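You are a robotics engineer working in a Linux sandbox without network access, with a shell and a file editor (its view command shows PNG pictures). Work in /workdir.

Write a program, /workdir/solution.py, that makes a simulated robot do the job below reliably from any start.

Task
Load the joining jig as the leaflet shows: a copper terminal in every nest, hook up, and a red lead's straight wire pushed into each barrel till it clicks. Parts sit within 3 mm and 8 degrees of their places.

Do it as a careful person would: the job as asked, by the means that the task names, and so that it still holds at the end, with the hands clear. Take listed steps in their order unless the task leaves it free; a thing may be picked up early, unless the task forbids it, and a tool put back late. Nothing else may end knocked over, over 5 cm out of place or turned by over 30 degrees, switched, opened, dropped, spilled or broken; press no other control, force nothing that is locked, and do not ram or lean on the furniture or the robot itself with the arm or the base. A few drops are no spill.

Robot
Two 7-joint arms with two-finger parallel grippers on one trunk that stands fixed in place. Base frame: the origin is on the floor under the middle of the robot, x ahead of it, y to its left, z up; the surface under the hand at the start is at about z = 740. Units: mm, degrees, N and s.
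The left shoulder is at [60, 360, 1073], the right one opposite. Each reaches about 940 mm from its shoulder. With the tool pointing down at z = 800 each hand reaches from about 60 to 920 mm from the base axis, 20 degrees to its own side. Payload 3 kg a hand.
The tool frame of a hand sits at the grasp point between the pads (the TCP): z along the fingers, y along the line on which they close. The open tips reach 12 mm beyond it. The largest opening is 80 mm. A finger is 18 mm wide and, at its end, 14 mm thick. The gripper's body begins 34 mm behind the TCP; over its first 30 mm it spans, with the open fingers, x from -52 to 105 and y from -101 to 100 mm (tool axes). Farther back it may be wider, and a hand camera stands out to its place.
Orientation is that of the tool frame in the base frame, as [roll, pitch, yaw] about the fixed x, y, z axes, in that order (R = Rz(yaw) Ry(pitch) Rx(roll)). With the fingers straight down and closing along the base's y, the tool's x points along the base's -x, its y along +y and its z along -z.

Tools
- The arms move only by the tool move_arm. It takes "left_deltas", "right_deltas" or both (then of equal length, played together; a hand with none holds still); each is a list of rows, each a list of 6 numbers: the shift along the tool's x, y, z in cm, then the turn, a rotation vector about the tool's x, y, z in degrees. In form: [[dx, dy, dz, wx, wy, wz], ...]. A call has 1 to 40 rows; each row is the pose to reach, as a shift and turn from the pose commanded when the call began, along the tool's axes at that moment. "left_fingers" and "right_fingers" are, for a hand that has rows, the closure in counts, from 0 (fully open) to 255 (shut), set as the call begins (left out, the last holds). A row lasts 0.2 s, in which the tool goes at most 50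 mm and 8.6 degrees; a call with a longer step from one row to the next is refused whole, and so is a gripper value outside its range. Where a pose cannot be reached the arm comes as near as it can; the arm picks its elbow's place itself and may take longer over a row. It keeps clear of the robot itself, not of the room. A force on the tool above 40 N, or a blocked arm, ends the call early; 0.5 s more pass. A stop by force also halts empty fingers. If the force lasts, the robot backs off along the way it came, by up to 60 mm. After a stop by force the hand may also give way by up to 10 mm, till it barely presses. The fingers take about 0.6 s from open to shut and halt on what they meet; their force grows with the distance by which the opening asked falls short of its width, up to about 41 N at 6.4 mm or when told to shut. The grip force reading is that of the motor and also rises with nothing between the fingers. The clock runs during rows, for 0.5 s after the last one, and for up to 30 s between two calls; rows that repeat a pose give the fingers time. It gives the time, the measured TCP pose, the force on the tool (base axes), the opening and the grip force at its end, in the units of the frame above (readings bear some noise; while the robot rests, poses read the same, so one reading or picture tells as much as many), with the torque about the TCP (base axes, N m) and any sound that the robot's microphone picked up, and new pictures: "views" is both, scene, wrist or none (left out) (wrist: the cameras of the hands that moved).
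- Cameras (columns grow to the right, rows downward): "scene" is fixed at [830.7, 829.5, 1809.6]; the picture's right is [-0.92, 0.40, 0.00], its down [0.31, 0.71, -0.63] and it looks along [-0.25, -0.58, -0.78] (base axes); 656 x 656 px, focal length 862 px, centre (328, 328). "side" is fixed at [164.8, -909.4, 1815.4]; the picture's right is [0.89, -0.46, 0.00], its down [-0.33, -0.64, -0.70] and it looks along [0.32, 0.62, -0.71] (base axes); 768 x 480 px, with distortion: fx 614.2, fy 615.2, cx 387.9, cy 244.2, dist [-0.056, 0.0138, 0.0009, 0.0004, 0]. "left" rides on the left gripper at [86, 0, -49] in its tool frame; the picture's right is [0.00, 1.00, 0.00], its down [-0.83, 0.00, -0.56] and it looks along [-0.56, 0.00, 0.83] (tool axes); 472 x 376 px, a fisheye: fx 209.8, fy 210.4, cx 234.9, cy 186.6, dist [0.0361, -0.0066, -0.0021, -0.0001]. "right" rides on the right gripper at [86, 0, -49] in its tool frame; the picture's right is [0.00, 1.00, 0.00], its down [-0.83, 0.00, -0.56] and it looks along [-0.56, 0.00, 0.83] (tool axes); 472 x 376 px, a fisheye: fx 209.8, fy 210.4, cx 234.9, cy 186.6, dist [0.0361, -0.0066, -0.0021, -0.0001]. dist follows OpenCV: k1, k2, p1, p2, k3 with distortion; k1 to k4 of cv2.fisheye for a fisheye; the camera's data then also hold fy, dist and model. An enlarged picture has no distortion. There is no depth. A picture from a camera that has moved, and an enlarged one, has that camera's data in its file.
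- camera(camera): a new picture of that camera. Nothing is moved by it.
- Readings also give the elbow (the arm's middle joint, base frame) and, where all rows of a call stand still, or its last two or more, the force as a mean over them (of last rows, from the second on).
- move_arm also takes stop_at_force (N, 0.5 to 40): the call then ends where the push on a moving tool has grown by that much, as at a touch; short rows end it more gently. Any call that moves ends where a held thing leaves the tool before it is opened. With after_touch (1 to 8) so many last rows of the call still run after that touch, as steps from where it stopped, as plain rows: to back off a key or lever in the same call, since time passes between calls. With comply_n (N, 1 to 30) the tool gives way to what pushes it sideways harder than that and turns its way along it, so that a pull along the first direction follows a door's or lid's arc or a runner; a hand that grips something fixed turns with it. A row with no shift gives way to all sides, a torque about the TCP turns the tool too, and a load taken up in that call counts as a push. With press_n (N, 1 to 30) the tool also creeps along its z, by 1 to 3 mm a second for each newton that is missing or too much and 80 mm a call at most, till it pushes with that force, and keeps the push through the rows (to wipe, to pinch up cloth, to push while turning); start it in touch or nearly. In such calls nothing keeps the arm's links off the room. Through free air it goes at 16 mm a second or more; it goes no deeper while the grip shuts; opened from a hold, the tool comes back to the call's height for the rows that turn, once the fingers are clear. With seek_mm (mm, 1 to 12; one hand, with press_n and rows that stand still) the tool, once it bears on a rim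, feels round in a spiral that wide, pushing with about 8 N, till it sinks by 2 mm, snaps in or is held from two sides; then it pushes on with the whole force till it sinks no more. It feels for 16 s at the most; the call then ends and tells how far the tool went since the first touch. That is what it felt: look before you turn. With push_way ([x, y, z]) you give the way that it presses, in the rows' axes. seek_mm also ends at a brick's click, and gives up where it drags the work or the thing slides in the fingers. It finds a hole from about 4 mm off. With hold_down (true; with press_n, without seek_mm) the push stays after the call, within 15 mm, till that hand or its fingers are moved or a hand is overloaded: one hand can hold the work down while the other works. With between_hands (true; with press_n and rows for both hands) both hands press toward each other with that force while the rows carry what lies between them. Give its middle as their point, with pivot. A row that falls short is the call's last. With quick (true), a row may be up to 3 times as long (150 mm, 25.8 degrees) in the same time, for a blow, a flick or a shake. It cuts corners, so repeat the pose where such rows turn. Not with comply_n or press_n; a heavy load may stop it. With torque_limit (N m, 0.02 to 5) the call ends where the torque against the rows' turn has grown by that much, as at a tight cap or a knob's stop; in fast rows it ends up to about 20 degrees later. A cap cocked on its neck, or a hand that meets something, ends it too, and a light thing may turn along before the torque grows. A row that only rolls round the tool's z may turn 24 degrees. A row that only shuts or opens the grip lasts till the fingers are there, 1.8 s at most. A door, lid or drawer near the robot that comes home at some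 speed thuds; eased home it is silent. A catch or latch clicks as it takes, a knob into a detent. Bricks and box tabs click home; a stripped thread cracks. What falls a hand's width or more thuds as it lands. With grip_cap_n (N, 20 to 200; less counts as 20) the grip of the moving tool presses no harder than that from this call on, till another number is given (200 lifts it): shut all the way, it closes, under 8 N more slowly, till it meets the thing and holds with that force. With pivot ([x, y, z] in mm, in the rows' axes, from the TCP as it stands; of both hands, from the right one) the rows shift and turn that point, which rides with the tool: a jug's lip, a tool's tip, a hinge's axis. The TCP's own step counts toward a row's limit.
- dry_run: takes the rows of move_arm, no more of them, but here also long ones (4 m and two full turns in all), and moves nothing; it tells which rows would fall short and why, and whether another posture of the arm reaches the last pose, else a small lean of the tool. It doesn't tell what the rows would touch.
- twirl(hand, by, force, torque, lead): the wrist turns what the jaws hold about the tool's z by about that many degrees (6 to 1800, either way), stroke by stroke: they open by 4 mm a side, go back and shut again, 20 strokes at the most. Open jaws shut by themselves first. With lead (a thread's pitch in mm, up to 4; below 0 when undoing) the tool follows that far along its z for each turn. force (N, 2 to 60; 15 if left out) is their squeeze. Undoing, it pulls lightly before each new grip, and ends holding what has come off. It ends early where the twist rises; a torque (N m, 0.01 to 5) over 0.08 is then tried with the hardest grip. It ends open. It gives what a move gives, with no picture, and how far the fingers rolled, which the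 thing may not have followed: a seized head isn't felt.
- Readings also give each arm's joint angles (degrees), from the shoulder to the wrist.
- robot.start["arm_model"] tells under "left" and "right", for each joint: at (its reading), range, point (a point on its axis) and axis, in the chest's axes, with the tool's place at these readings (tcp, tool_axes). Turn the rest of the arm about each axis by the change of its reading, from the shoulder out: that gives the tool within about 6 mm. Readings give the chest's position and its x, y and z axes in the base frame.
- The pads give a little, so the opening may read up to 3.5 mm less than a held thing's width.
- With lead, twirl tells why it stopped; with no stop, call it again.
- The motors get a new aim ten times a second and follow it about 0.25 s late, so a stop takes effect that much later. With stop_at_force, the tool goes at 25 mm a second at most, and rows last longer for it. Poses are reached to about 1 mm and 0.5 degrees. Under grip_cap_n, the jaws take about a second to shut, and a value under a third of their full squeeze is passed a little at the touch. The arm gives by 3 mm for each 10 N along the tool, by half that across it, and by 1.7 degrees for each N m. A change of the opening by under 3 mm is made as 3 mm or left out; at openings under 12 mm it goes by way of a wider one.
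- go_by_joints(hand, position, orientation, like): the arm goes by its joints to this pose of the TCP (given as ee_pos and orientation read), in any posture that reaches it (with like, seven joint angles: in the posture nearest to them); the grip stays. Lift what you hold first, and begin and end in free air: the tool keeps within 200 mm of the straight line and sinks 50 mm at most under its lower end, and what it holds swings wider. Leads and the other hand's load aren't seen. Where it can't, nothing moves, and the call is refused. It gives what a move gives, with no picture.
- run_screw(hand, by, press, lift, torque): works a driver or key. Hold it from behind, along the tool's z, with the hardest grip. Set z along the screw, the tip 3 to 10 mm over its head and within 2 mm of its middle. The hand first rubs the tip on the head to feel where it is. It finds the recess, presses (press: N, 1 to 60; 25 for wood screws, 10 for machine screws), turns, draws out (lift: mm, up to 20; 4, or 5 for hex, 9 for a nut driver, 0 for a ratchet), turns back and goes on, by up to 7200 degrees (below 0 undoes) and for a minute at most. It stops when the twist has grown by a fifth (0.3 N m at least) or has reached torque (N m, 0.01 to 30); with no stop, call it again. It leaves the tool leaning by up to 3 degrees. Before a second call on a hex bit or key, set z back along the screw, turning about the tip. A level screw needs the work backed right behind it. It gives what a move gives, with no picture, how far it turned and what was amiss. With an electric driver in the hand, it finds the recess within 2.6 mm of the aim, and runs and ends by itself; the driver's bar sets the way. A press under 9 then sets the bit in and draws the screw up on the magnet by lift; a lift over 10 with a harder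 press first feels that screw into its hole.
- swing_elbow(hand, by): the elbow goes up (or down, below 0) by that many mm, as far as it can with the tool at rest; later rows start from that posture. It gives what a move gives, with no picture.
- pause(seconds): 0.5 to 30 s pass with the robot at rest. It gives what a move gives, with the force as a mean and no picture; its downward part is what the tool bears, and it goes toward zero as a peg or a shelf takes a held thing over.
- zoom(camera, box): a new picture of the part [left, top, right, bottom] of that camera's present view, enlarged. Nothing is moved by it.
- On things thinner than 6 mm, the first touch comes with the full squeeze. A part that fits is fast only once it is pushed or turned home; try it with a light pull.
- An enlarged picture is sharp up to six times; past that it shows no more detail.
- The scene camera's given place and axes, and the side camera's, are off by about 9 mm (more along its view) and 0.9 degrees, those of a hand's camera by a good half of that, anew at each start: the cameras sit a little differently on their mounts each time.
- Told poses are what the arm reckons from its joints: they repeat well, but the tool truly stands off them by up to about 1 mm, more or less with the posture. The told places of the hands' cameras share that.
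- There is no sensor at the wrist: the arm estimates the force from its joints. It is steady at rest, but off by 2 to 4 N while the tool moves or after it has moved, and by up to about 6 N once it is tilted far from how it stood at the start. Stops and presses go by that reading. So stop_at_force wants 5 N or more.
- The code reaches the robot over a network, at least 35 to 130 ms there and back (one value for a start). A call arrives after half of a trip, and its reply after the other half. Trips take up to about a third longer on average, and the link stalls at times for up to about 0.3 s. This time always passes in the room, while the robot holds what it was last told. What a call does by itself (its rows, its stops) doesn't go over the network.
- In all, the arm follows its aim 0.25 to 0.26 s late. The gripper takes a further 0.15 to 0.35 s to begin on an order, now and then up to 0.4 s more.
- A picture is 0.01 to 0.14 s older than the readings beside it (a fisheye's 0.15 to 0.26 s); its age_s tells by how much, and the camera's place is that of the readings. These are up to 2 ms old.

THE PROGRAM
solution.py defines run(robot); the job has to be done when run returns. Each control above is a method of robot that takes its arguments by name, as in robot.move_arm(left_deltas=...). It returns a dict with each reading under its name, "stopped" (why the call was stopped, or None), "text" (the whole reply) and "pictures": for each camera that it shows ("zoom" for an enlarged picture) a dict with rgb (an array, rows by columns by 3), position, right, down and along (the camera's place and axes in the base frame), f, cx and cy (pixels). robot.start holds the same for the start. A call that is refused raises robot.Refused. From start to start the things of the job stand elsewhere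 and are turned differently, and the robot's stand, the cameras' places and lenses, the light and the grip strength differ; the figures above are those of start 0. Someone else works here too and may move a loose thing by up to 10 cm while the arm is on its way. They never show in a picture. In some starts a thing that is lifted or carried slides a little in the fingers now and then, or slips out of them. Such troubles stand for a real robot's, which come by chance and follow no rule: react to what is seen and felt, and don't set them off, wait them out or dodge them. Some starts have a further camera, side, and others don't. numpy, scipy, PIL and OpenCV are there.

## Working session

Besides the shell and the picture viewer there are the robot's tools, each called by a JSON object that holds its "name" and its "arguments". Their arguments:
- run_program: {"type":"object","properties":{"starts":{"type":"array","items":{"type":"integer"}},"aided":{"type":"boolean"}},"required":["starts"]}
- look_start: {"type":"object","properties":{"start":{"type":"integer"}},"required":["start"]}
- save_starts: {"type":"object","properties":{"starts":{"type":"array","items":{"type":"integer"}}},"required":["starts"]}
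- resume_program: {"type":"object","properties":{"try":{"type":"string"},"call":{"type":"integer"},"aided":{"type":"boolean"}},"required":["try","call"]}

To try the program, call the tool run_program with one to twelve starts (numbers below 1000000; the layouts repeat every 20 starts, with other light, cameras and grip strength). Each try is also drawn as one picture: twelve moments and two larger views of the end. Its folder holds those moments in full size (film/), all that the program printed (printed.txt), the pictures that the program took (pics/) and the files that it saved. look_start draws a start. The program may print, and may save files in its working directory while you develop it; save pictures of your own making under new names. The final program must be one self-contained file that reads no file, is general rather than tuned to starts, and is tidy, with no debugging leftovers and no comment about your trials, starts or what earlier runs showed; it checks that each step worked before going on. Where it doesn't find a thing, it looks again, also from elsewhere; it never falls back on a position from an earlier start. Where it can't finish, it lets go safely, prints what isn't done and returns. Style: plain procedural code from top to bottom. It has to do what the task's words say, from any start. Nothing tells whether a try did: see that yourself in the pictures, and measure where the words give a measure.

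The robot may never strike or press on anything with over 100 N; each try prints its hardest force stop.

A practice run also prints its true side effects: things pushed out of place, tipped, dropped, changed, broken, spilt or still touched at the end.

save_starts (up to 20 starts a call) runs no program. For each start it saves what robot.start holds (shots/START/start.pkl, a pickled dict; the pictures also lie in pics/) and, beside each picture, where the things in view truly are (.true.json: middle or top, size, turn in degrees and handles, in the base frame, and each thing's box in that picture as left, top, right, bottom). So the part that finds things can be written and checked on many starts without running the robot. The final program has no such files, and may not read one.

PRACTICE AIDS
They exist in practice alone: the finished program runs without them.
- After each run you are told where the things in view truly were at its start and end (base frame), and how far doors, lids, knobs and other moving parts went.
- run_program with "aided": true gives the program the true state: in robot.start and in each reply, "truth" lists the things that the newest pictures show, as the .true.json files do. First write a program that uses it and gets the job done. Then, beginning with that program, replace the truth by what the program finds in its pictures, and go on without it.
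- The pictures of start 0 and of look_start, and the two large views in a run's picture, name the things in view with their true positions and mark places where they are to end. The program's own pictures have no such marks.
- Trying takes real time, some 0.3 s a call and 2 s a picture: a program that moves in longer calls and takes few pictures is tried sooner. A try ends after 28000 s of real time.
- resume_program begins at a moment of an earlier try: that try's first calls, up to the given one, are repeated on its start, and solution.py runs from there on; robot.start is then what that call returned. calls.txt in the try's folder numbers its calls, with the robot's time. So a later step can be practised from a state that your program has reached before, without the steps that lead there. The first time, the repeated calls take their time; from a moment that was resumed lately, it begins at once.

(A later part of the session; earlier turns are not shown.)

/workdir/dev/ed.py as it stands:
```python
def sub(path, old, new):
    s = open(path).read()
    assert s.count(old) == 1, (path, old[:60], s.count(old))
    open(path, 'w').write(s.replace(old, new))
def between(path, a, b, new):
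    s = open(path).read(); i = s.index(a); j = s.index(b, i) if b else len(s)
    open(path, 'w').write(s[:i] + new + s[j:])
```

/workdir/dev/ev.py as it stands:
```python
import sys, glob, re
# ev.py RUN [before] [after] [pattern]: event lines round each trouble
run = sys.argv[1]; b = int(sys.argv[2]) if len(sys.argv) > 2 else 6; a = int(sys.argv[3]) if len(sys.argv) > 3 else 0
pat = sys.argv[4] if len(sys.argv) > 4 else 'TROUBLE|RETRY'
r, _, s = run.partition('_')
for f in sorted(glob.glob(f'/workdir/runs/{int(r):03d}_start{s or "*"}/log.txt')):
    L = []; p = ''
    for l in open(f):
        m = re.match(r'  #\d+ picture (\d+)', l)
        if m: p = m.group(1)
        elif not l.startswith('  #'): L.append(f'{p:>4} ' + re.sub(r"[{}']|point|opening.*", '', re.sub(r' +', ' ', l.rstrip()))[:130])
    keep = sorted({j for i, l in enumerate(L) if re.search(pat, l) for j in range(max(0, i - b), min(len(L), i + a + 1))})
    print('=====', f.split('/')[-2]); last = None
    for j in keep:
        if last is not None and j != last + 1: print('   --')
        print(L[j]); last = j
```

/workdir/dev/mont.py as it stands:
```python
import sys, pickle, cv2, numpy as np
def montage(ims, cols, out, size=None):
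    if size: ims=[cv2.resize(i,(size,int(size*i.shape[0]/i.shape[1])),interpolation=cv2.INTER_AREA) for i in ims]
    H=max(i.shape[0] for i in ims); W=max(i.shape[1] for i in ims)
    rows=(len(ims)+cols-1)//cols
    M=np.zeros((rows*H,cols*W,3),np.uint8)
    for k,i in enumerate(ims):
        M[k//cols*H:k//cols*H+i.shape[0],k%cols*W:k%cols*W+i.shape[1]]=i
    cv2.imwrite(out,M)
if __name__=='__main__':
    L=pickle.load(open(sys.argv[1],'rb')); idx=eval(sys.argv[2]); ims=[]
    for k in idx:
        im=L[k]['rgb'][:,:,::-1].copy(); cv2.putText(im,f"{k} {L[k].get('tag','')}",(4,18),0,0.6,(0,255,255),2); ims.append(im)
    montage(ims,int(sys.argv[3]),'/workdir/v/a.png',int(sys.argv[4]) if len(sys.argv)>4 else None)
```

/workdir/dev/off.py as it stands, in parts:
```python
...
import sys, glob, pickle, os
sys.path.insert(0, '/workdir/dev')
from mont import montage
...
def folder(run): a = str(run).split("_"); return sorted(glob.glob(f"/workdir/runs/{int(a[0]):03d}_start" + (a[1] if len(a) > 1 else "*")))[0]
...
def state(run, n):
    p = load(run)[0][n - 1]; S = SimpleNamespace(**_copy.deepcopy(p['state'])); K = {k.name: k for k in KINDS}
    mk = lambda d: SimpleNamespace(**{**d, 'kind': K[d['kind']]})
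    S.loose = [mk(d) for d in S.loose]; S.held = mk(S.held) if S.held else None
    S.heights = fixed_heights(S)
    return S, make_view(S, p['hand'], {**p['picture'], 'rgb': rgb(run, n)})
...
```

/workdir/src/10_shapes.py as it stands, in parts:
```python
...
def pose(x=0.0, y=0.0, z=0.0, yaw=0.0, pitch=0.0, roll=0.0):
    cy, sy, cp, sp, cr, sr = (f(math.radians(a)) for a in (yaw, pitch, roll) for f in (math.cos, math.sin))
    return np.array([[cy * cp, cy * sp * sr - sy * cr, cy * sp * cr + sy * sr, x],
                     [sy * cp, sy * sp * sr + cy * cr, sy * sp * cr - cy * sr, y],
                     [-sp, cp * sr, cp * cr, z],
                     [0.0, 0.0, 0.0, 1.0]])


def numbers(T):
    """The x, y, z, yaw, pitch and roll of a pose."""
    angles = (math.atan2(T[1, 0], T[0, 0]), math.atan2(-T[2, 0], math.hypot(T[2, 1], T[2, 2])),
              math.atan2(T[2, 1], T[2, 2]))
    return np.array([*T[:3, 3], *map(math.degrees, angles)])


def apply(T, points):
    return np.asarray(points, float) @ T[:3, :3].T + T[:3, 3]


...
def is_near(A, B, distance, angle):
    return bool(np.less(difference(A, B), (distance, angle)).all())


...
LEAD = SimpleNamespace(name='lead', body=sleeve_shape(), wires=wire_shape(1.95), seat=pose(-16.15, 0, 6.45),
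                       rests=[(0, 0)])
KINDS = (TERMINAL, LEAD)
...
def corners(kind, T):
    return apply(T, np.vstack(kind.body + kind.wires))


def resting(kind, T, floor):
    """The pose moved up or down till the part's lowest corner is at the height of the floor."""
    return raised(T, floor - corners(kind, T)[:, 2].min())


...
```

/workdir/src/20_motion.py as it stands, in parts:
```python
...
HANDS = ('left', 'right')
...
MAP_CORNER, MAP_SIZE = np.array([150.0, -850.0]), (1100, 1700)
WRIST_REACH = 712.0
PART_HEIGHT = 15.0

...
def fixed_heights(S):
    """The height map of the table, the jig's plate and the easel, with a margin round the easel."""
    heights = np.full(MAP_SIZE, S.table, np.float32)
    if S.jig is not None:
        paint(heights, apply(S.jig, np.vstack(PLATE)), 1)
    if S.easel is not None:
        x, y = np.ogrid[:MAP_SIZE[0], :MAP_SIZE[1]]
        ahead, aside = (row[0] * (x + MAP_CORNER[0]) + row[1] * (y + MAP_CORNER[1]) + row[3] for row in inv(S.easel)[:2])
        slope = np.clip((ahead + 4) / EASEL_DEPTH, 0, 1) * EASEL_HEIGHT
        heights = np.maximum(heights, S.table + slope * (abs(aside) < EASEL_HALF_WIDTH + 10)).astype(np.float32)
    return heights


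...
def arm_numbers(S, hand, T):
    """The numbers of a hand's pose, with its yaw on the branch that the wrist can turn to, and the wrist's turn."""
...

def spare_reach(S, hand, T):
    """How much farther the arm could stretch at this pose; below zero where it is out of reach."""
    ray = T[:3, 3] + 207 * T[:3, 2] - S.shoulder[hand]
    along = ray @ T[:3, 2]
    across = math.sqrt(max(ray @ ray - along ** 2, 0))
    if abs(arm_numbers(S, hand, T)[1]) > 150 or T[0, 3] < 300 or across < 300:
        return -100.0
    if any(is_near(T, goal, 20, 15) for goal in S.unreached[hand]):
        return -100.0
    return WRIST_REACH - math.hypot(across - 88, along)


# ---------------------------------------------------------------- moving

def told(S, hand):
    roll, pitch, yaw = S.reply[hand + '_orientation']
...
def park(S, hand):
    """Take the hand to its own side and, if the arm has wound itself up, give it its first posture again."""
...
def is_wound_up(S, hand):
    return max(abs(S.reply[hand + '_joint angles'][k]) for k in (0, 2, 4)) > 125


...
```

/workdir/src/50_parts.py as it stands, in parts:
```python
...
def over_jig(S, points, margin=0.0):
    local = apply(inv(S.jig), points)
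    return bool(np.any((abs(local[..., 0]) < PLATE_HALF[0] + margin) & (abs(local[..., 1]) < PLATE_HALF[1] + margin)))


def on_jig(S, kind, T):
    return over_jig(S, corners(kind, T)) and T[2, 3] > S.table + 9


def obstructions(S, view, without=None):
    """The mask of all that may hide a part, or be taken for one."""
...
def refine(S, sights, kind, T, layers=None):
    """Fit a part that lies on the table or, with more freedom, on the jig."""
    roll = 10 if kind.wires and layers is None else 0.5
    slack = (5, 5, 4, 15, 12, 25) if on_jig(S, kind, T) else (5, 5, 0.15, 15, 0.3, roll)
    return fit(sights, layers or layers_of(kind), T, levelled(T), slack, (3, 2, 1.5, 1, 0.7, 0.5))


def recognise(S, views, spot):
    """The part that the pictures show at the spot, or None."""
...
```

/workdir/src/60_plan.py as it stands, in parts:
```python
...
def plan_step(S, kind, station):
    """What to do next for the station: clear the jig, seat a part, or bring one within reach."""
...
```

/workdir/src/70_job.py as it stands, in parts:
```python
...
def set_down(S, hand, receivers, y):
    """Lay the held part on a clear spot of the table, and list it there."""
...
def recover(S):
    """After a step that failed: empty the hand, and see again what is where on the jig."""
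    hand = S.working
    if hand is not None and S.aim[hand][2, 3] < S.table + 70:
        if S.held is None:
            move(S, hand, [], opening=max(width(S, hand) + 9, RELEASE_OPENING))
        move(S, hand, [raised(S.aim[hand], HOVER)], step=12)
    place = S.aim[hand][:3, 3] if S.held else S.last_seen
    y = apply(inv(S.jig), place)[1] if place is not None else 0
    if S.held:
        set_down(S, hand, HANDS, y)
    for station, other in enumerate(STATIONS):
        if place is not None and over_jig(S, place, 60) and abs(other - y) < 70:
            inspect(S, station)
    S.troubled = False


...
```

View /workdir/v/a.png

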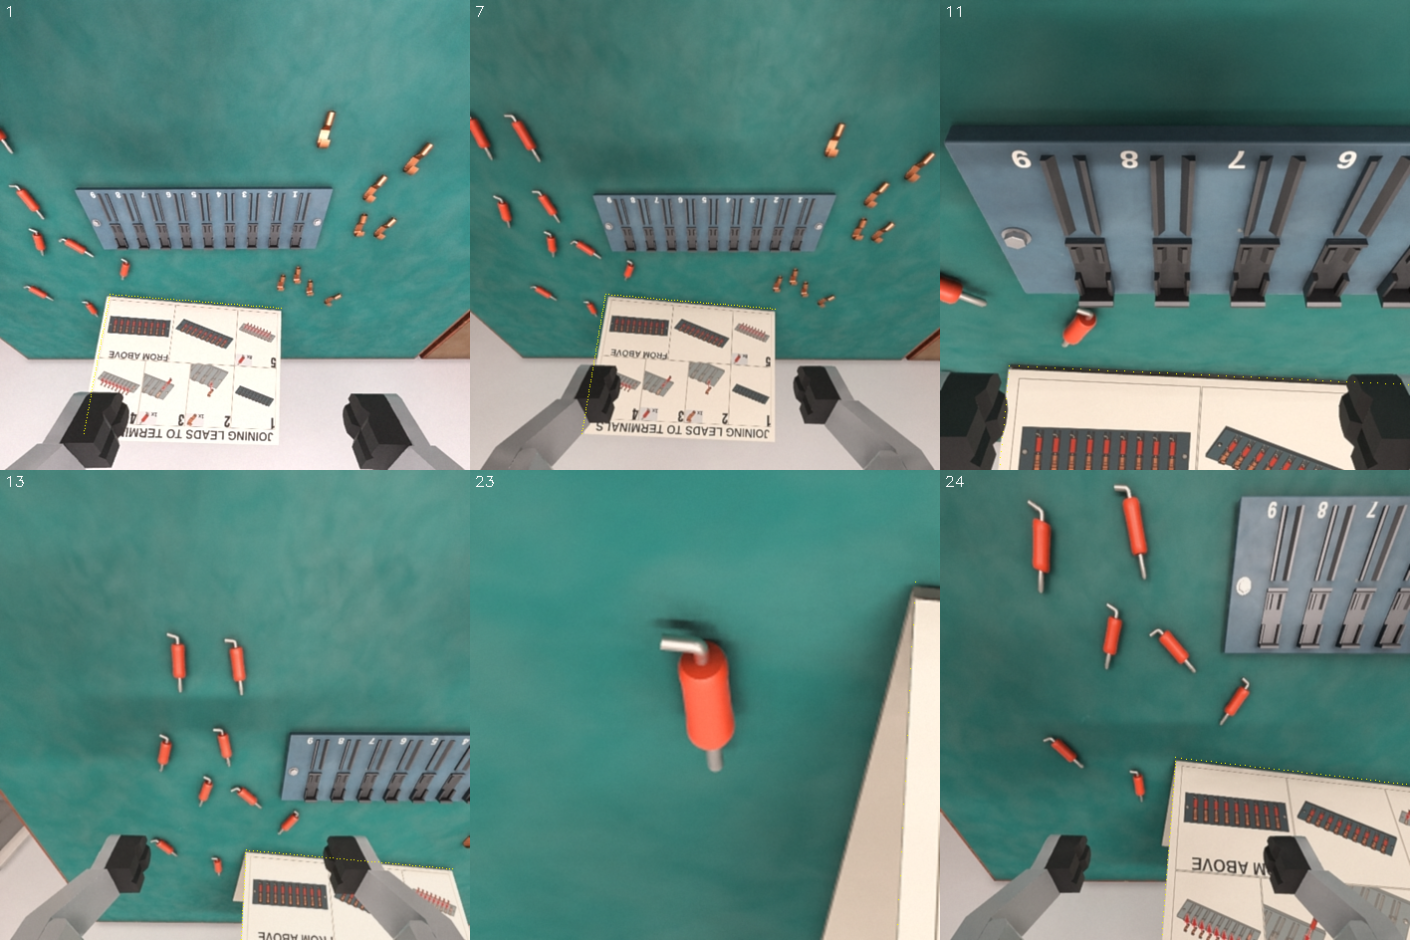

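```bash
cd /workdir; python3 dev/ev.py 15_31 16 12 "did not click" | cut -c1-120;  python3 dev/ev.py 15_31 12 0 "RETRY" | head -16 | cut -c1-120
```

```text
===== 015_start31
 162 sight_part lead [-1.97 -0.21 0.06 -1.35 -0.11 -5.1 ] roll -8.8 0.89 0.94
 163 held lead [ 0.26 -0.01 0.58 0. -2.77 0.13] 0.85
 163 held tight lead [ 0.01 0.07 -0.12 0.01 -0. 0.03] 0.78
 163 local_jig 6 [-0.45 -0.79 -0.45 0.05 0. 0.01] 0.91
 163 bed_down 4.68
 163 RETRY lead 6
 164 held lead [-0.09 -0.07 0.03 -0.01 -0.53 0.18] 0.84
 164 held tight lead [ 0. -0.03 -0.16 -0.01 -0. 0.04] 0.78
 164 local_jig 6 [-0.48 0.23 -0.38 0.13 0.02 -0.01] 0.9
 164 bed_down 4.36
 164 RETRY lead 6
 165 held lead [-0.01 0.04 0.42 0.04 -0.89 0.02] 0.85
 165 held tight lead [ 0. -0.01 0.07 0. 0. 0.01] 0.86
 165 local_jig 6 [-0.35 0.21 -0.33 0.06 0.03 0.01] 0.9
 165 bed_down 4.47
 165 RETRY lead 6
 165 TROUBLE load lead 6 the lead did not click into barrel 7 (call 609)
 166 held lead [-0.56 -0.18 0.17 -0.21 -1.87 -0.06] 0.8
 166 held tight lead [-0.03 -0.09 -0.63 0.01 -0.05 0.03] 0.8
 167 sight_part lead [ 0.34 0.66 0.05 -0.76 -0.03 -7.42] roll -7.4 0.85 0.93
 168 local_jig 5 [ 0.35 -0.53 -0.75 0.13 -0. -0. ] 0.96
 168 sits terminal 5 [ 0.92 -0.43 -0.03 -0.43 -0.95 -2.52] 0.82 0.9
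 168 sits lead 5 [-0.59 -0.51 0.28 -0.53 -1.98 0.78] 0.96 0.93
 169 local_jig 6 [-0.32 0.48 -0.08 0.11 0.09 -0.04] 0.98
 169 sits terminal 6 [ 0.33 -0.42 0.11 -0.88 -2.77 -2.59] 0.83 0.92
 170 local_jig 7 [ 0.04 0.55 -0.74 0.11 0.11 -0.05] 0.98
 170 sits terminal 7 [-0.13 -0.36 0.01 -0.37 -1.91 -3.17] 0.84 0.92
 171 gauge [604.3 -52.2 746.3 3. -0.1 52.6] 0.42
 171 PLAN lead 6 right [512. -50. 746. -1. -0. 0.] direct : (0, 0, 0), turn: 0, pitch: 0, roll: 0, 
===== 015_start31
 157 sight_part lead [-1.3 -0.1 0.07 0.02 -0.13 -0.73] roll 9.6 0.92 0.95
 158 held lead [-1.3 -0.11 0.51 0.15 0.88 -0.32] 0.86
 158 held tight lead [-0.01 -0.14 -0.34 0.01 0.02 -0.06] 0.86
 159 sight_part lead [-0.27 0.29 0.05 -0.32 -0.05 -7.56] roll -7.6 0.88 0.94
 160 gauge [602.4 -50.9 746.3 2. -0.1 29.6] 0.48
 161 gauge [514.6 -49.9 746.2 0.4 -0.3 -1.7] 0.88
 161 PLAN lead 6 right [515. -50. 746. 0. -0. -4.] direct : (0, 0, 0), turn: 0, pitch: 0, roll: 0, 
 162 sight_part lead [-1.97 -0.21 0.06 -1.35 -0.11 -5.1 ] roll -8.8 0.89 0.94
 163 held lead [ 0.26 -0.01 0.58 0. -2.77 0.13] 0.85
 163 held tight lead [ 0.01 0.07 -0.12 0.01 -0. 0.03] 0.78
 163 local_jig 6 [-0.45 -0.79 -0.45 0.05 0. 0.01] 0.91
 163 bed_down 4.68
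 163 RETRY lead 6
 164 held lead [-0.09 -0.07 0.03 -0.01 -0.53 0.18] 0.84
 164 held tight lead [ 0. -0.03 -0.16 -0.01 -0. 0.04] 0.78
```

```bash
cd /workdir; python3 dev/off.py 15_31 "[160,161,163,164,169,171]" 3 470 1; grep -v "^  #" runs/015_start31/log.txt | sed -n '/INJECT jig lead/,/RETRY/p' | grep -E "recog|PLAN|gone|gauge|surv|unkn" | cut -c1-120; grep -A9 "picture 163" runs/015_start31/log.txt | grep "^  #" | sed -E 's/ +/ /g' | cut -c1-190
```

```text
recognise lead [602.9 -50.6 746.2   0.2  -0.1  33.2] 0.89 0.5
surveyed 3 loose, lost 0
gauge [598.3  52.8 746.2   4.8   0.    9.2] 0.61
gauge [602.9 -50.8 746.3   1.8  -0.1  28.9] 0.49
PLAN lead 6 right [ 506. -257.  746.  -15.   -1.   10.] relay {'point': (0, 0, 0), 'turn': 0, 'pitch': 0, 'roll': 7, 'op
gauge [602.4 -50.9 746.3   2.   -0.1  29.6] 0.48
gauge [514.6 -49.9 746.2   0.4  -0.3  -1.7] 0.88
PLAN lead 6 right [515. -50. 746.   0.  -0.  -4.] direct {'point': (0, 0, 0), 'turn': 0, 'pitch': 0, 'roll': 0, 'opening
 #593 picture 163
 #594 t=803 r n=2 to [643.5 -51.4 773.6 0. 0.3 3.4] err [-0.2 -0. -0.3 -0.2 -0.2 -0.1] F [1.0, 0.9, 0.3] w 11.9 34.3 J [ 15 45 13 101 -11 34 34] 
 #595 t=804 r n=5 to [643.5 -51.4 763.6 0. 0.3 3.4] err [-0.1 0.6 6.7 -0.2 -0.1 -0.1] F [0.8, 0.5, 0.6] w 11.9 33.7 J [ 15 45 13 101 -11 34 34] {'stop_at_force': 8} STOP stopped in row 5 (ri
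 #596 t=806 r n=8 to [657.5 -51.4 770. 0. 0.3 3.4] err [-8.3 0.6 0.3 -0.2 -0.1 -0.1] F [-0.4, 0.4, 0.4] w 11.9 34.1 J [ 15 46 13 99 -11 35 33] {'stop_at_force': 14} STOP stopped in row 7 (ri
 #597 t=808 r n=3 to [643.5 -51.4 770.3 0. 0.3 3.4] err [ 0.5 -0.6 -0.2 -0.2 -0.1 -0.1] F [1.9, 0.5, 0.3] w 11.9 34.1 J [ 15 45 13 101 -11 34 33] {'stop_at_force': 25} 
```

View /workdir/v/a.png

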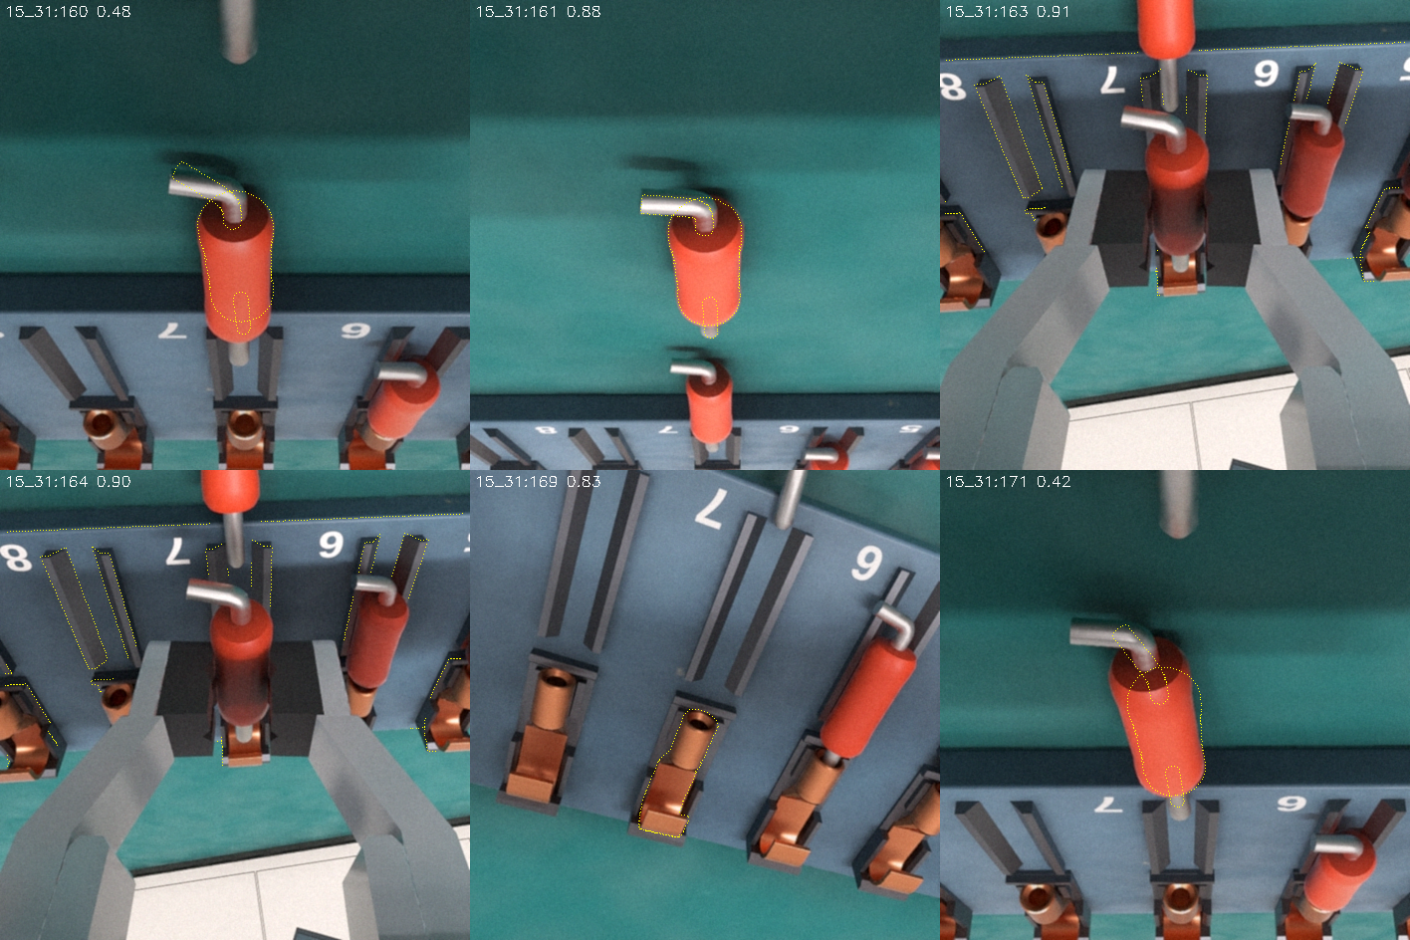

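```bash
cd /workdir; cat > /tmp/e3.py <<'EOF'
import sys; sys.path.insert(0,'/workdir/dev')
from ed import *
M='/workdir/src/20_motion.py'; J='/workdir/src/70_job.py'; P='/workdir/src/60_plan.py'; F='/workdir/src/50_parts.py'; U='/workdir/src/40_setup.py'
sub(F,'''    return over_jig(S, corners(kind, T)) and T[2, 3] > S.table + 9
''','''    return over_jig(S, corners(kind, T), -1)
''')
between(M,'def spare_reach(S, hand, T):','\n\n# ---------------------------------------------------------------- moving','''def spare_reach(S, hand, T):
    """How far this pose is from the end of the arm's reach, and from a straight wrist, which may flip over."""
    ray = T[:3, 3] + FLANGE * T[:3, 2] - S.shoulder[hand]
    above = ray @ T[:3, 2]
    out = math.sqrt(max(ray @ ray - above ** 2, 0)) - WRIST_OFFSET
    if abs(arm_numbers(S, hand, T)[1]) > 150 or T[0, 3] < 300 or out < 210:
        return -100.0
    if any(is_near(T, goal, 20, 15) for goal in S.unreached[hand]):
        return -100.0
    stretch = math.hypot(out, above)
    cosine = (FOREARM ** 2 + stretch ** 2 - UPPER_ARM ** 2) / (2 * FOREARM * stretch)
    bend = math.degrees(math.atan2(out, -above) - math.acos(min(cosine, 1))) - FOREARM_KINK
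    return min(UPPER_ARM + FOREARM - 7.4 - stretch, 3 * (bend + 3))
''')
sub(M,'WRIST_REACH = 712.0\n','UPPER_ARM, FOREARM, FOREARM_KINK, WRIST_OFFSET, FLANGE = 326.6, 392.8, 12.1, 88.0, 207.0\n')
sub(J,'''        set_down(S, hand, HANDS, y)
    for station, other''','''        set_down(S, hand, HANDS, y)
    if hand is not None and is_wound_up(S, hand):
        park(S, hand)
    for station, other''')
sub(M,'EASEL_HALF_WIDTH + 10','EASEL_HALF_WIDTH + 5')
EOF
python3 /tmp/e3.py; cat > /tmp/q.py <<'EOF'
import sys; sys.path.insert(0,'/workdir/dev')
from off import *
import re
L=open(folder('15_31')+'/log.txt').read()
i=L.index('recognise lead [602.9'); ns=[int(x) for x in re.findall(r'picture (\d+)',L[:i])][-2:]; print(ns)
S,v2=state('15_31',ns[1]); _,v1=state('15_31',ns[0])
p=recognise(S,[v1,v2],np.array([603,-51,746.]))
S,v=state('15_31',160)
S.loose=[q for q in S.loose if norm(q.pose[:3,3]-p.pose[:3,3])>20]
f=refine(S,[(v,obstructions(S,v))],LEAD,p.pose); print(numbers(f.pose).round(1),f.support)
S,view=state('15_29',141)
pl=plan_step(S,LEAD,8); print(pl and (pl.hand,pl.grasp))
EOF
python3 /tmp/q.py
```

```text
[153, 154]
recognise lead [601.7 -51.1 749.1  -0.3 -10.9  -3.2] 0.98 0.84
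[596.8 -51.3 751.3   0.2  -8.6   0.3] 0.9166585
('right', namespace(point=(3.8, 0, 0), depth=3.5, low=2.3, turn=90, pitch=-22, roll=0, endwise=True, opening=71.5, effort=17.3))
```

```bash
cd /workdir; cat > dev/cover.py <<'EOF'
import sys; sys.path.insert(0,'/workdir/dev')
from off import *
from multiprocessing import Pool
def one(a):
    run,kn,x,y,yaw,roll=a
    S=ST[run]; kind={k.name:k for k in KINDS}[kn]
    T=resting(kind,pose(x,y,0,yaw,0 if roll==0 or kn=='lead' else -2.7,roll),S.table)
    S.loose=[SimpleNamespace(kind=kind,pose=T,relays=0,gauged=True)]; S.loaded={k.name:set() for k in KINDS}; S.missed=[]
    pl=plan_step(S,kind,4)
    return None if not pl else (pl.station is not None, pl.grasp.effort)
ST={r:state(r,40)[0] for r in ('15_29','15_31')}
if __name__=='__main__':
    S=ST['15_29']; mode=sys.argv[1]
    if mode=='easel':
        for kn in ('lead','terminal'):
            print(kn,'rows ahead, cols beside edge; count of 8 yaws that fail')
            aheads=(-50,-35,-20,0,25,50,75); asides=(-60,0,30,40,50,65,80,100)
            jobs=[('15_29',kn,*apply(S.easel,(a,(-1 if kn=='lead' else 1)*(212+b),0))[:2],yaw,0) for a in aheads for b in asides for yaw in range(-70,71,20)]
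            with Pool(8) as p: r=p.map(one,jobs)
            r=np.array([x is None for x in r]).reshape(len(aheads),len(asides),-1).sum(2)
            print('   ',asides)
            for a,row in zip(aheads,r): print(f'{a:4d}',row)
    else:
        for kn,roll in (('lead',0),('terminal',0),('terminal',90)):
            xs=(320,360,400,450,850,900,950,1000); ys=(60,160,260,360,460,560)
            sg=-1 if kn=='lead' else 1
            jobs=[('15_31',kn,x,sg*y,yaw,roll) for x in xs for y in ys for yaw in range(-70,71,35)]
            with Pool(8) as p: r=p.map(one,jobs)
            r=np.array([x is None for x in r]).reshape(len(xs),len(ys),-1).sum(2)
            print(kn,roll,ys,'easel',numbers(ST['15_31'].easel).round())
            for a,row in zip(xs,r): print(f'{a:4d}',row)
EOF
nproc; time OMP_NUM_THREADS=1 python3 dev/cover.py easel; time OMP_NUM_THREADS=1 python3 dev/cover.py table
```

```text
2
lead rows ahead, cols beside edge; count of 8 yaws that fail
    (-60, 0, 30, 40, 50, 65, 80, 100)
 -50 [0 0 0 0 0 0 0 0]
 -35 [0 0 0 0 0 0 0 0]
 -20 [1 0 0 0 0 0 0 0]
   0 [8 1 0 0 0 0 0 0]
  25 [8 8 3 0 0 0 0 0]
  50 [8 8 8 5 0 0 0 0]
  75 [8 8 8 6 1 0 0 0]
terminal rows ahead, cols beside edge; count of 8 yaws that fail
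    (-60, 0, 30, 40, 50, 65, 80, 100)
 -50 [0 0 0 0 0 0 0 0]
 -35 [0 0 0 0 0 0 0 0]
 -20 [0 0 0 0 0 0 0 0]
   0 [6 3 0 0 0 0 0 0]
  25 [8 8 5 3 0 0 0 0]
  50 [8 8 8 6 4 3 3 2]
  75 [8 8 8 8 8 8 8 8]
lead 0 (60, 160, 260, 360, 460, 560) easel [912.   0. 740.  15.   0.   0.]
 320 [0 0 0 0 0 0]
 360 [0 0 0 0 0 0]
 400 [0 0 0 0 0 0]
 450 [0 0 0 0 0 0]
 850 [0 0 0 0 0 0]
 900 [5 1 0 0 0 0]
 950 [5 5 5 5 5 5]
1000 [5 5 5 5 5 5]
terminal 0 (60, 160, 260, 360, 460, 560) easel [912.   0. 740.  15.   0.   0.]
 320 [0 0 0 0 0 0]
 360 [0 0 0 0 0 0]
 400 [0 0 0 0 0 0]
 450 [0 0 0 0 0 0]
 850 [0 0 0 0 0 0]
 900 [5 5 3 0 0 0]
 950 [5 5 5 5 5 5]
1000 [5 5 5 5 5 5]
terminal 90 (60, 160, 260, 360, 460, 560) easel [912.   0. 740.  15.   0.   0.]
 320 [0 0 0 0 0 0]
 360 [0 0 0 0 0 0]
 400 [0 0 0 0 0 0]
 450 [0 0 0 0 0 0]
 850 [0 0 0 0 0 0]
 900 [5 5 3 0 0 0]
 950 [5 5 5 5 5 5]
1000 [5 5 5 5 5 5]
real	0m47.110s
user	1m30.950s
sys	0m0.578s

real	0m36.679s
user	1m10.178s
sys	0m0.445s
```

```bash
cd /workdir; for s in 26 27 28 29 30 31; do echo "== $s"; grep -v "^  #" runs/015_start$s/log.txt | sed -n '/^surveyed/,$p' | grep -E "^(INJECT|recognise|unknown|gone|PLAN.*relay|RETRY|gauge)" | sed -E "s/ +/ /g; s/\{'point': //; s/'//g; s/, opening.*//; s/terminal/T/; s/lead/L/; s/recognise/rec/" | cut -c1-95 | awk '!/^gauge/ || $NF<0.7' | head -34; done
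```

```text
== 26
rec T [689.2 446.2 745.1 -4.7 0. -0.4] 0.99 0.99
INJECT jig T [685. 70. 779. -0. -0. 0.]
rec T [683.6 70.6 758.6 -0.1 -2.3 -0.7] 1.0 0.99
PLAN T 3 left [684. 71. 759. -0. -2. -1.] relay (10.1, 0, 2), turn: 0, pitch: 0, roll: 0
INJECT way T [602. 101. 772. -2. -0. -0.]
rec T [594.3 101.3 744.5 -4.6 -0.2 -0.2] 0.99 0.99
rec T [566.9 -22.2 743.9 -0.2 0. -0.3] 0.96 0.97
INJECT tip T [556. 73. 789. -1. -5. 14.]
rec T [551.7 90.1 745.6 -31.3 -2.5 -90.7] 0.86 0.88
PLAN T 8 left [552. 90. 746. -31. -2. -91.] relay (0, 0, 1), turn: -90, pitch: -17, roll: 0
rec T [552.2 -73.8 745.1 -2.7 0. -0.4] 0.98 0.98
INJECT way L [637. 26. 778. -1. -0. -0.]
rec L [637.6 56.1 757. 3. -1.4 -56.6] 0.99 0.8
PLAN L 1 right [638. 56. 757. 3. -1. -57.] relay (0, 0, 0), turn: 0, pitch: 0, roll: 0
rec L [552.6 46.7 746.2 0.6 -0.1 142.4] 0.99 0.8
INJECT tip L [ 854. -225. 792. 18. -9. 13.]
rec L [ 857.1 -225. 746.1 17.9 -0.3 23.2] 0.98 0.88
PLAN L 6 right [ 932. -233. 746. -5. -0. 0.] relay (-8, 0, 0), turn: 180, pitch: 36, roll: 0
PLAN L 7 right [ 858. -225. 746. 18. -1. 23.] relay (0, 0, 0), turn: 0, pitch: -10, roll: 0
rec L [553.8 -85.9 745.9 -0.8 -0.2 3.3] 0.98 0.78
PLAN L 7 right [554. -86. 746. -0. -0. -6.] relay (0, 0, 0), turn: 0, pitch: 0, roll: 0
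PLAN L 8 left [553. 47. 746. 1. -0. 142.] relay (3.8, 0, 0), turn: -90, pitch: -22, roll: 0
rec L [553.1 -68.3 746. 0.7 -0.1 177.1] 0.98 0.8
PLAN L 8 left [553. -68. 746. 1. -0. 177.] relay (3.8, 0, 0), turn: -90, pitch: -22, roll: 0
rec L [ 552.5 -68.7 746.3 0.2 -0.2 -126. ] 0.95 0.76
PLAN L 8 left [ 552. -69. 746. 0. -0. -126.] relay (3.8, 0, 0), turn: -90, pitch: -22, roll: 0
rec L [552.3 -77.3 746.1 0.3 -0.1 -2.2] 0.96 0.83
PLAN L 8 left [553. -77. 746. -0. -0. -8.] relay (0, 0, 0), turn: 0, pitch: 0, roll: 0
INJECT jig L [ 637. -129. 774. 0. -0. 0.]
rec L [ 638.4 -129.6 756.7 0.7 -1.1 45.4] 0.96 0.94
PLAN L 8 right [ 638. -130. 757. 1. -1. 45.] relay (0, 0, 0), turn: 0, pitch: 0, roll: 7
rec L [ 553. -128.7 746.1 -0.7 0. 34.6] 0.98 0.89
PLAN L 8 right [ 554. -129. 746. -1. -0. 33.] relay (3.8, 0, 0), turn: 90, pitch: 0, roll: 0
rec T [703.3 190.7 756.2 1.1 -0.8 0.1] 0.92 0.72
== 27
INJECT way T [509. 135. 774. -7. 0. 0.]
rec T [ 512.7 135.9 747.7 -3.7 -7.7 -179.9] 0.74 0.38
INJECT jig T [577. 20. 779. 0. -0. 0.]
rec T [574.3 20.1 757.2 1.4 -9.2 -1.4] 0.96 0.97
PLAN T 3 left [574. 20. 757. 1. -9. -1.] relay (10.1, 0, 2), turn: 0, pitch: 0, roll: 0
INJECT tip T [440. 137. 788. -37. -8. 14.]
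gone T [ 512.7 135.9 747.7 -3.7 -7.7 -179.9]
rec T [451.6 156.9 747.5 -14. -7.9 179.8] 0.93 0.98
rec T [ 513. 136.1 747.7 -3.6 -7.8 -179.8] 0.71 0.37
PLAN T 6 left [826. 313. 745. -23. 0. 0.] relay (-12, 0, 0), turn: -18, pitch: -10, roll: 0
PLAN T 7 left [452. 157. 748. -14. -8. 180.] relay (0, 0, 1), turn: -90, pitch: -22, roll: 0
rec T [ 452.1 -143.6 745.3 -3.7 -2.6 -90. ] 0.84 0.84
PLAN T 7 left [ 452. -144. 745. -4. -3. -90.] relay (0, 0, 1), turn: -90, pitch: -22, roll: 0
rec T [ 452.5 -143.2 744. -0.8 -0. 0.3] 0.97 0.98
PLAN T 8 left [ 513. 136. 748. -4. -8. -180.] relay (-12, 0, 0), turn: 0, pitch: 0, roll: 0
rec T [ 452.7 -160. 744.1 0.3 0. 0. ] 0.97 0.98
INJECT tip L [ 734. -221. 791. 14. -1. 14.]
rec L [ 734.6 -220.3 746.3 13.7 -0.3 13.9] 0.98 0.8
INJECT way L [484. -70. 779. 5. -0. 0.]
rec L [484.7 -70.6 746.5 4.5 -0.2 18.6] 0.98 0.81
INJECT jig L [522. -60. 780. 0. -0. -0.]
unknown [254.8 77.4 745.8]
rec L [ 487.4 -23.9 746.3 -178.8 0.2 -55.8] 0.99 0.78
PLAN L 5 right [ 822. -294. 746. 17. -0. 0.] relay (-8, 0, 0), turn: 0, pitch: -10, roll: 0
PLAN L 5 right [ 736. -220. 746. 14. -1. 15.] relay (0, 0, 0), turn: 0, pitch: 0, roll: 7
PLAN L 6 right [485. -72. 747. 5. -0. 17.] relay (0, 0, 0), turn: 0, pitch: 0, roll: 7
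PLAN L 6 right [ 823. -294. 746. 16. -1. 0.] relay (-8, 0, 0), turn: 180, pitch: 12, roll: 0
PLAN L 7 right [485. -75. 747. 4. -1. 38.] relay (0, 0, 0), turn: 0, pitch: -17, roll: 0
rec L [ 453.4 -137.2 746.5 0.2 -0.2 36.7] 0.98 0.86
PLAN L 7 right [ 454. -137. 747. -0. -0. 29.] relay (3.8, 0, 0), turn: 90, pitch: 0, roll: 0
PLAN L 7 right [ 453. -138. 746. -0. -0. -6.] relay (0, 0, 0), turn: 0, pitch: 0, roll: 0
PLAN L 8 right [ 487. -24. 746. -179. 0. -56.] relay (0, 0, 0), turn: 0, pitch: 0, roll: -7
rec L [ 451.3 -179. 746.4 -0.6 -0.4 -35.1] 1.01 0.93
PLAN L 8 left [ 449. -180. 746. -0. -0. -44.] relay (3.8, 0, 0), turn: -90, pitch: -10, roll: 0
== 28
rec T [817.9 324.8 745.7 -5.9 -0.2 -0.3] 0.98 0.95
INJECT jig L [539. 140. 777. -0. -0. 0.]
rec L [540. 140.1 756.9 -0.3 -2. -6. ] 0.91 0.91
PLAN L 0 left [540. 140. 757. -0. -2. -6.] relay (0, 0, 0), turn: 0, pitch: 0, roll: 0
rec T [637.4 364.9 745.4 5.4 -2.8 -89.5] 0.86 0.89
INJECT jig T [556. 20. 778. 1. 0. 0.]
rec T [ 557.4 20.6 759.9 -22.5 -1.2 -107.8] 0.89 0.89
PLAN T 3 left [ 557. 21. 760. -22. -1. -108.] relay (0, 0, 1), turn: -90, pitch: -17, roll: 0
rec T [452.3 13. 745.3 -2.8 -0.2 -0.5] 0.99 0.98
rec T [501.4 161.3 746. -17.8 -2.6 90. ] 0.83 0.75
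PLAN T 6 left [484. 137. 745. 5. -0. 0.] relay (-12, 0, 0), turn: 0, pitch: 24, roll: 0
INJECT way T [ 469. -100. 773. -0. -0. 0.]
rec T [467.7 -85.3 746.1 7.3 -2.5 -90.1] 0.83 0.8
PLAN T 6 left [637. 365. 745. 5. -3. -90.] relay (0, 0, 1), turn: -90, pitch: -22, roll: 0
rec T [ 413.4 -143.7 745.5 -3.2 0.2 -0.4] 0.97 0.97
PLAN T 7 left [468. -85. 746. 7. -3. -90.] relay (0, 0, 1), turn: -90, pitch: -22, roll: 0
rec T [ 452.7 -144.7 745. -2.9 -0. -0.4] 1.0 0.98
PLAN T 8 left [501. 161. 746. -18. -3. 90.] relay (-12, 0, 0), turn: 0, pitch: 0, roll: 0
rec T [ 453.1 -180.8 746.1 0.1 -2.4 90.6] 0.85 0.89
PLAN T 8 right [ 453. -181. 746. 0. -2. 91.] relay (0, 0, 1), turn: 90, pitch: -22, roll: 0
rec T [ 452.2 -176.9 744.8 1.9 -0.1 0.4] 1.0 0.98
INJECT tip L [ 633. -405. 792. -6. -9. -14.]
rec L [ 635.2 -410.4 746.2 -6.7 -0.1 37.7] 0.98 0.82
INJECT way L [ 480. -196. 778. -20. -0. 0.]
rec L [ 480.8 -196.9 746.2 -20.3 -0. 6.2] 0.96 0.77
PLAN L 7 right [ 635. -410. 746. -6. -0. 23.] relay (3.8, 0, 0), turn: 90, pitch: 0, roll: 0
PLAN L 8 right [415. 119. 746. -0. -0. 23.] relay (3.8, 0, 0), turn: 90, pitch: 0, roll: 0
== 29
INJECT tip T [747. 201. 789. 11. -5. 14.]
rec T [ 738.4 223. 747.8 38.6 -8. -179.8] 0.96 0.99
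INJECT jig T [570. -20. 778. -0. 1. -0.]
rec T [561.5 -20.7 757.6 -0.9 -3.1 -13.2] 0.99 0.92
PLAN T 4 left [562. -21. 758. -1. -3. -13.] relay (10.1, 0, 2), turn: 0, pitch: 0, roll: -7
PLAN T 8 left [ 738. 223. 748. 39. -8. -180.] relay (0, 0, 1), turn: -90, pitch: -22, roll: 0
rec T [ 453. -142.3 746. -6.3 -2.4 -90.3] 0.84 0.88
PLAN T 8 left [ 453. -142. 746. -6. -2. -90.] relay (0, 0, 1), turn: -90, pitch: -22, roll: 0
rec T [ 453. -142.6 745.2 -1.7 -0.1 -0.5] 0.99 0.97
INJECT way T [ 457. -151. 773. -2. -0. -0.]
rec T [ 456.9 -149.8 744.7 -2.3 0.1 0.5] 0.99 0.98
INJECT tip L [ 552. -391. 792. -19. -14. -14.]
rec L [ 554.9 -395.2 746.3 -19.1 0. 5.2] 0.95 0.77
INJECT jig L [543. -59. 779. -0. -0. 0.]
rec L [542. -58.6 757. -1.1 -1.6 -3.6] 0.92 0.87
PLAN L 5 right [542. -59. 757. -1. -2. -4.] relay (0, 0, 0), turn: 0, pitch: 0, roll: 0
PLAN L 7 right [ 555. -396. 746. -19. -0. 10.] relay (0, 0, 0), turn: 0, pitch: 0, roll: 0
INJECT way L [ 470. -139. 777. -0. -0. 1.]
rec L [ 470.5 -139. 746.3 -1.6 -0.2 1.7] 0.98 0.85
== 30
INJECT way T [685. 178. 773. -27. -0. -0.]
rec T [682. 179. 745.4 -27.9 -0. 0.4] 0.98 0.99
gone T [750.8 178.3 744.6 15.8 -0.2 0. ]
rec T [681.5 108.7 745.4 19.3 -0.4 -0.1] 0.99 0.98
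INJECT tip T [588. 13. 789. 8. -11. -14.]
rec T [590.2 -0.1 745.5 -1.6 -2.7 89.8] 0.85 0.85
INJECT jig T [ 700. -160. 774. 0. 0. 0.]
gone T [590.2 -0.1 745.5 -1.6 -2.7 89.8]
rec T [ 703.3 -158.5 757.2 -12.3 0.8 -24.7] 0.93 0.87
rec T [590. 0.1 746.3 -1.2 -2.6 90.4] 0.83 0.81
PLAN T 5 right [ 703. -159. 757. -12. 1. -25.] relay (0, 0, 1), turn: 90, pitch: 12, roll: 0
PLAN T 5 right [ 702. -160. 760. -10. 4. -22.] relay (10.1, 0, 2), turn: 18, pitch: 24, roll: -
PLAN T 5 right [ 702. -158. 758. -12. 3. -25.] relay (10.1, 0, 2), turn: -35, pitch: -17, roll:
rec T [ 543.5 -163.7 745.6 14.5 -2.6 -90.2] 0.84 0.89
PLAN T 5 left [682. 179. 745. -28. -0. 0.] relay (10.1, 0, 2), turn: 0, pitch: 0, roll: 0
PLAN T 6 left [897. 186. 745. 31. -0. 0.] relay (-12, 0, 0), turn: 180, pitch: 36, roll: 0
PLAN T 7 right [ 543. -164. 746. 15. -3. -90.] relay (0, 0, 1), turn: -90, pitch: -22, roll: 0
rec T [ 513.6 -343.1 745.1 -2.3 -0.1 0.4] 0.97 0.97
PLAN T 8 right [590. 0. 746. -1. -3. 90.] relay (10.1, 0, 2), turn: 0, pitch: 0, roll: 7
rec T [ 553.1 -199.8 746.2 0.4 -2.7 90.1] 0.81 0.77
PLAN T 8 right [ 553. -200. 746. 0. -3. 90.] relay (0, 0, 1), turn: 90, pitch: -22, roll: 0
rec T [ 553. -196.5 745. 2.3 -0.2 0.5] 0.98 0.98
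INJECT jig L [632. 0. 776. -0. 0. 0.]
rec L [632.2 -0.2 756.4 -0.8 -1.5 -15.1] 0.96 0.86
PLAN L 1 right [632. -0. 756. -1. -1. -15.] relay (0, 0, 0), turn: 0, pitch: 0, roll: -7
rec L [557.5 0.1 746. -0.4 -0.3 6.1] 0.99 0.91
INJECT tip L [ 538. -271. 792. -33. -12. 14.]
rec L [ 542.1 -273.1 746.1 -33. -0.1 11.4] 0.96 0.74
PLAN L 7 right [559. 0. 746. 1. -1. 10.] relay (0, 0, 0), turn: 0, pitch: 0, roll: 7
PLAN L 7 right [ 555. -198. 746. -0. -0. -15.] relay (0, 0, 0), turn: 0, pitch: 0, roll: -7
PLAN L 8 right [ 544. -276. 746. -32. -0. 18.] relay (0, 0, 0), turn: -18, pitch: 36, roll: 0
PLAN L 8 right [ 555. -280. 746. -1. -0. 18.] relay (0, 0, 0), turn: -18, pitch: 36, roll: 0
INJECT way L [ 577. -281. 777. -1. -0. 1.]
rec L [ 577.6 -280.8 746. -1.8 -0.2 1.8] 0.99 0.91
== 31
rec T [784.3 242. 744. 4.9 -0.1 0.2] 0.98 0.95
INJECT tip T [744. 277. 790. -5. -6. -14.]
rec T [732.2 242.7 746. -41. -2.3 -90.2] 0.84 0.83
PLAN T 6 left [889. 294. 745. -4. 0. 0.] relay (-12, 0, 0), turn: 180, pitch: 36, roll: 0
INJECT way T [561. -50. 774. -0. -0. -0.]
rec T [562.2 -37.8 746.3 9.4 -2.5 -89.8] 0.82 0.79
PLAN T 6 left [902. 351. 745. -56. 0. 0.] relay (-12, 0, 0), turn: 18, pitch: -22, roll: 0
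PLAN T 6 left [904. 352. 745. -57. -0. -0.] relay (-12, 0, 0), turn: 35, pitch: -22, roll: 0
PLAN T 7 left [562. -38. 746. 9. -2. -90.] relay (0, 0, 1), turn: -90, pitch: -22, roll: 0
rec T [552.3 -73.5 745.4 -2.5 -0.1 -0.3] 0.98 0.97
INJECT jig T [668. -91. 775. -0. 0. -0.]
rec T [660.5 -88.9 756.3 0.5 -3.8 17.7] 0.99 0.95
PLAN T 7 right [661. -89. 756. 0. -4. 18.] relay (10.1, 0, 2), turn: 0, pitch: 24, roll: 7
PLAN T 8 left [732. 243. 746. -41. -2. -90.] relay (0, 0, 1), turn: -90, pitch: -22, roll: 0
rec T [552.3 -73.3 745.6 -3. -0.1 -0.2] 0.98 0.97
INJECT way L [589. 54. 777. 4. -0. -0.]
rec L [598.2 52.6 746.3 -0.2 0.1 -0. ] 0.87 0.51
gauge [598.5 53.4 746.3 2.2 0. 8. ] 0.54
gauge [598.1 53. 746.3 1.9 0. 8.3] 0.58
gauge [598.7 52.3 746.3 1.7 0. 7.8] 0.57
gauge [598. 52.4 746.3 2. 0. 7.4] 0.56
INJECT tip L [ 502. -253. 792. -16. -11. -14.]
rec L [ 505. -257.2 746.2 -16.2 -0.3 7.6] 0.98 0.83
gauge [598.8 52.7 746.3 2. 0. 7.6] 0.56
gauge [598.8 52.8 746.3 2. 0. 7.5] 0.58
PLAN L 6 right [598. 53. 746. -0. 0. -0.] relay (0, 0, 0), turn: 0, pitch: 0, roll: 0
rec L [598.1 52.7 746.2 0.1 0. -4. ] 0.88 0.57
gauge [598.5 53.8 746.2 2.5 0. 7.9] 0.56
PLAN L 6 right [ 881. -335. 746. -11. -0. 0.] relay (-8, 0, 0), turn: 0, pitch: -10, roll: 0
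gauge [599.4 52.1 746.2 2.2 0. 7.2] 0.54
INJECT jig L [599. -50. 780. -0. 0. -0.]
rec L [602.9 -50.6 746.2 0.2 -0.1 33.2] 0.89 0.5
gauge [598.3 52.8 746.2 4.8 0. 9.2] 0.61
gauge [602.9 -50.8 746.3 1.8 -0.1 28.9] 0.49
```

```bash
cd /workdir; python3 dev/ev.py 15_26 8 3 "recognise terminal .703" | cut -c1-120; cat > /tmp/q.py <<'EOF'
import sys; sys.path.insert(0,'/workdir/dev')
from off import *
import re
for run,key,spot in (('15_27','recognise terminal [ 512.7',(512.7,135.9,746)),('15_31','recognise lead [598.2',(598,52,746))):
    L=open(folder(run)+'/log.txt').read()
    i=L.index(key); ns=[int(x) for x in re.findall(r'picture (\d+)',L[:i])][-2:]; print(ns)
    S,v2=state(run,ns[1]); _,v1=state(run,ns[0])
    p=recognise(S,[v1,v2],np.array(spot,float))
EOF
python3 /tmp/q.py; grep -h "^sits" runs/015*/log.txt | python3 -c "
import sys,re,numpy as np
D={}
for l in sys.stdin:
    m=re.match(r'sits (\w+) \d \[([^]]*)\] (\S+) (\S+)',l); D.setdefault(m[1],[]).append([*map(float,m[2].split()),float(m[3]),float(m[4])])
np.set_printoptions(suppress=True,precision=2,linewidth=200)
for k,v in D.items():
    v=np.array(v); v=np.c_[v,np.linalg.norm(v[:,:3],axis=1),np.linalg.norm(v[:,3:6],axis=1)]; print(k,len(v)); print(np.percentile(v,[0,1,50,99,100],axis=0))
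"
```

```text
===== 015_start26
 194 sits terminal 2 [ 0.76 -0.28 -0.04 -0.66 -1.22 -1.93] 0.85 0.91
 194 sits lead 2 [-0.67 -0.28 0.32 -0.77 -1.82 2.31] 0.94 0.94
 195 local_jig 1 [-0.78 1.14 0.28 0.08 0.08 0.07] 0.96
 195 sits terminal 1 [ 1.71 0.1 0.11 -0.71 -1.23 -1.25] 0.71 0.88
 195 sits lead 1 [-0.56 0.61 -0.15 -0.75 -1.18 -4.03] 0.95 0.86
 196 local_jig 0 [-1.06 -0.09 0.96 -0.08 -0.06 -0.03] 0.52
 196 sits terminal 0 [ 2.18 1.42 0.21 -3.7 -0.36 -1.99] 0.52 0.81
 196 sits lead 0 [-0.81 1.74 0.48 -1.41 -1.13 -4.23] 0.76 0.82
 199 recognise terminal [703.3 190.7 756.2 1.1 -0.8 0.1] 0.92 0.72
 199 surveyed 0 loose, lost 0
 200 local_jig 8 [-0.12 -0.04 0.16 -0.01 0.03 -0.03] 0.98
 200 sits terminal 8 [ 0.66 -0.19 0.07 0.08 -0.33 1.75] 0.73 0.91
[44, 45]
recognise terminal [508.2 135.4 750.3  -6.9 -18.1   1.7] 0.92 0.98
[111, 112]
recognise lead [597.3  53.8 749.5   4.4  -9.4  -3.3] 0.95 0.87
terminal 205
[[-0.42 -0.57 -0.19 -3.7  -4.5  -4.8   0.52  0.81  0.05  1.25]
 [-0.35 -0.49 -0.18 -2.2  -4.01 -4.65  0.6   0.88  0.1   1.44]
 [ 0.3  -0.06  0.07 -0.63 -1.4  -1.58  0.77  0.91  0.53  3.14]
 [ 1.71  0.83  0.3   1.71  0.27  4.69  0.87  0.93  1.71  4.98]
 [ 2.18  1.42  0.34  2.22  0.95  4.75  0.88  0.94  2.61  5.15]]
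lead 150
[[-1.44 -0.6  -0.15 -1.7  -2.63 -5.48  0.76  0.82  0.29  0.16]
 [-1.15 -0.52 -0.09 -1.52 -2.55 -4.13  0.83  0.86  0.3   0.26]
 [-0.57  0.03  0.31 -0.15 -0.95 -0.3   0.93  0.92  0.77  2.77]
 [-0.03  0.85  0.47  0.76  1.07  3.69  0.97  0.96  1.37  4.61]
 [ 0.05  1.74  0.5   1.22  1.38  3.78  0.97  0.96  1.98  5.49]]
```

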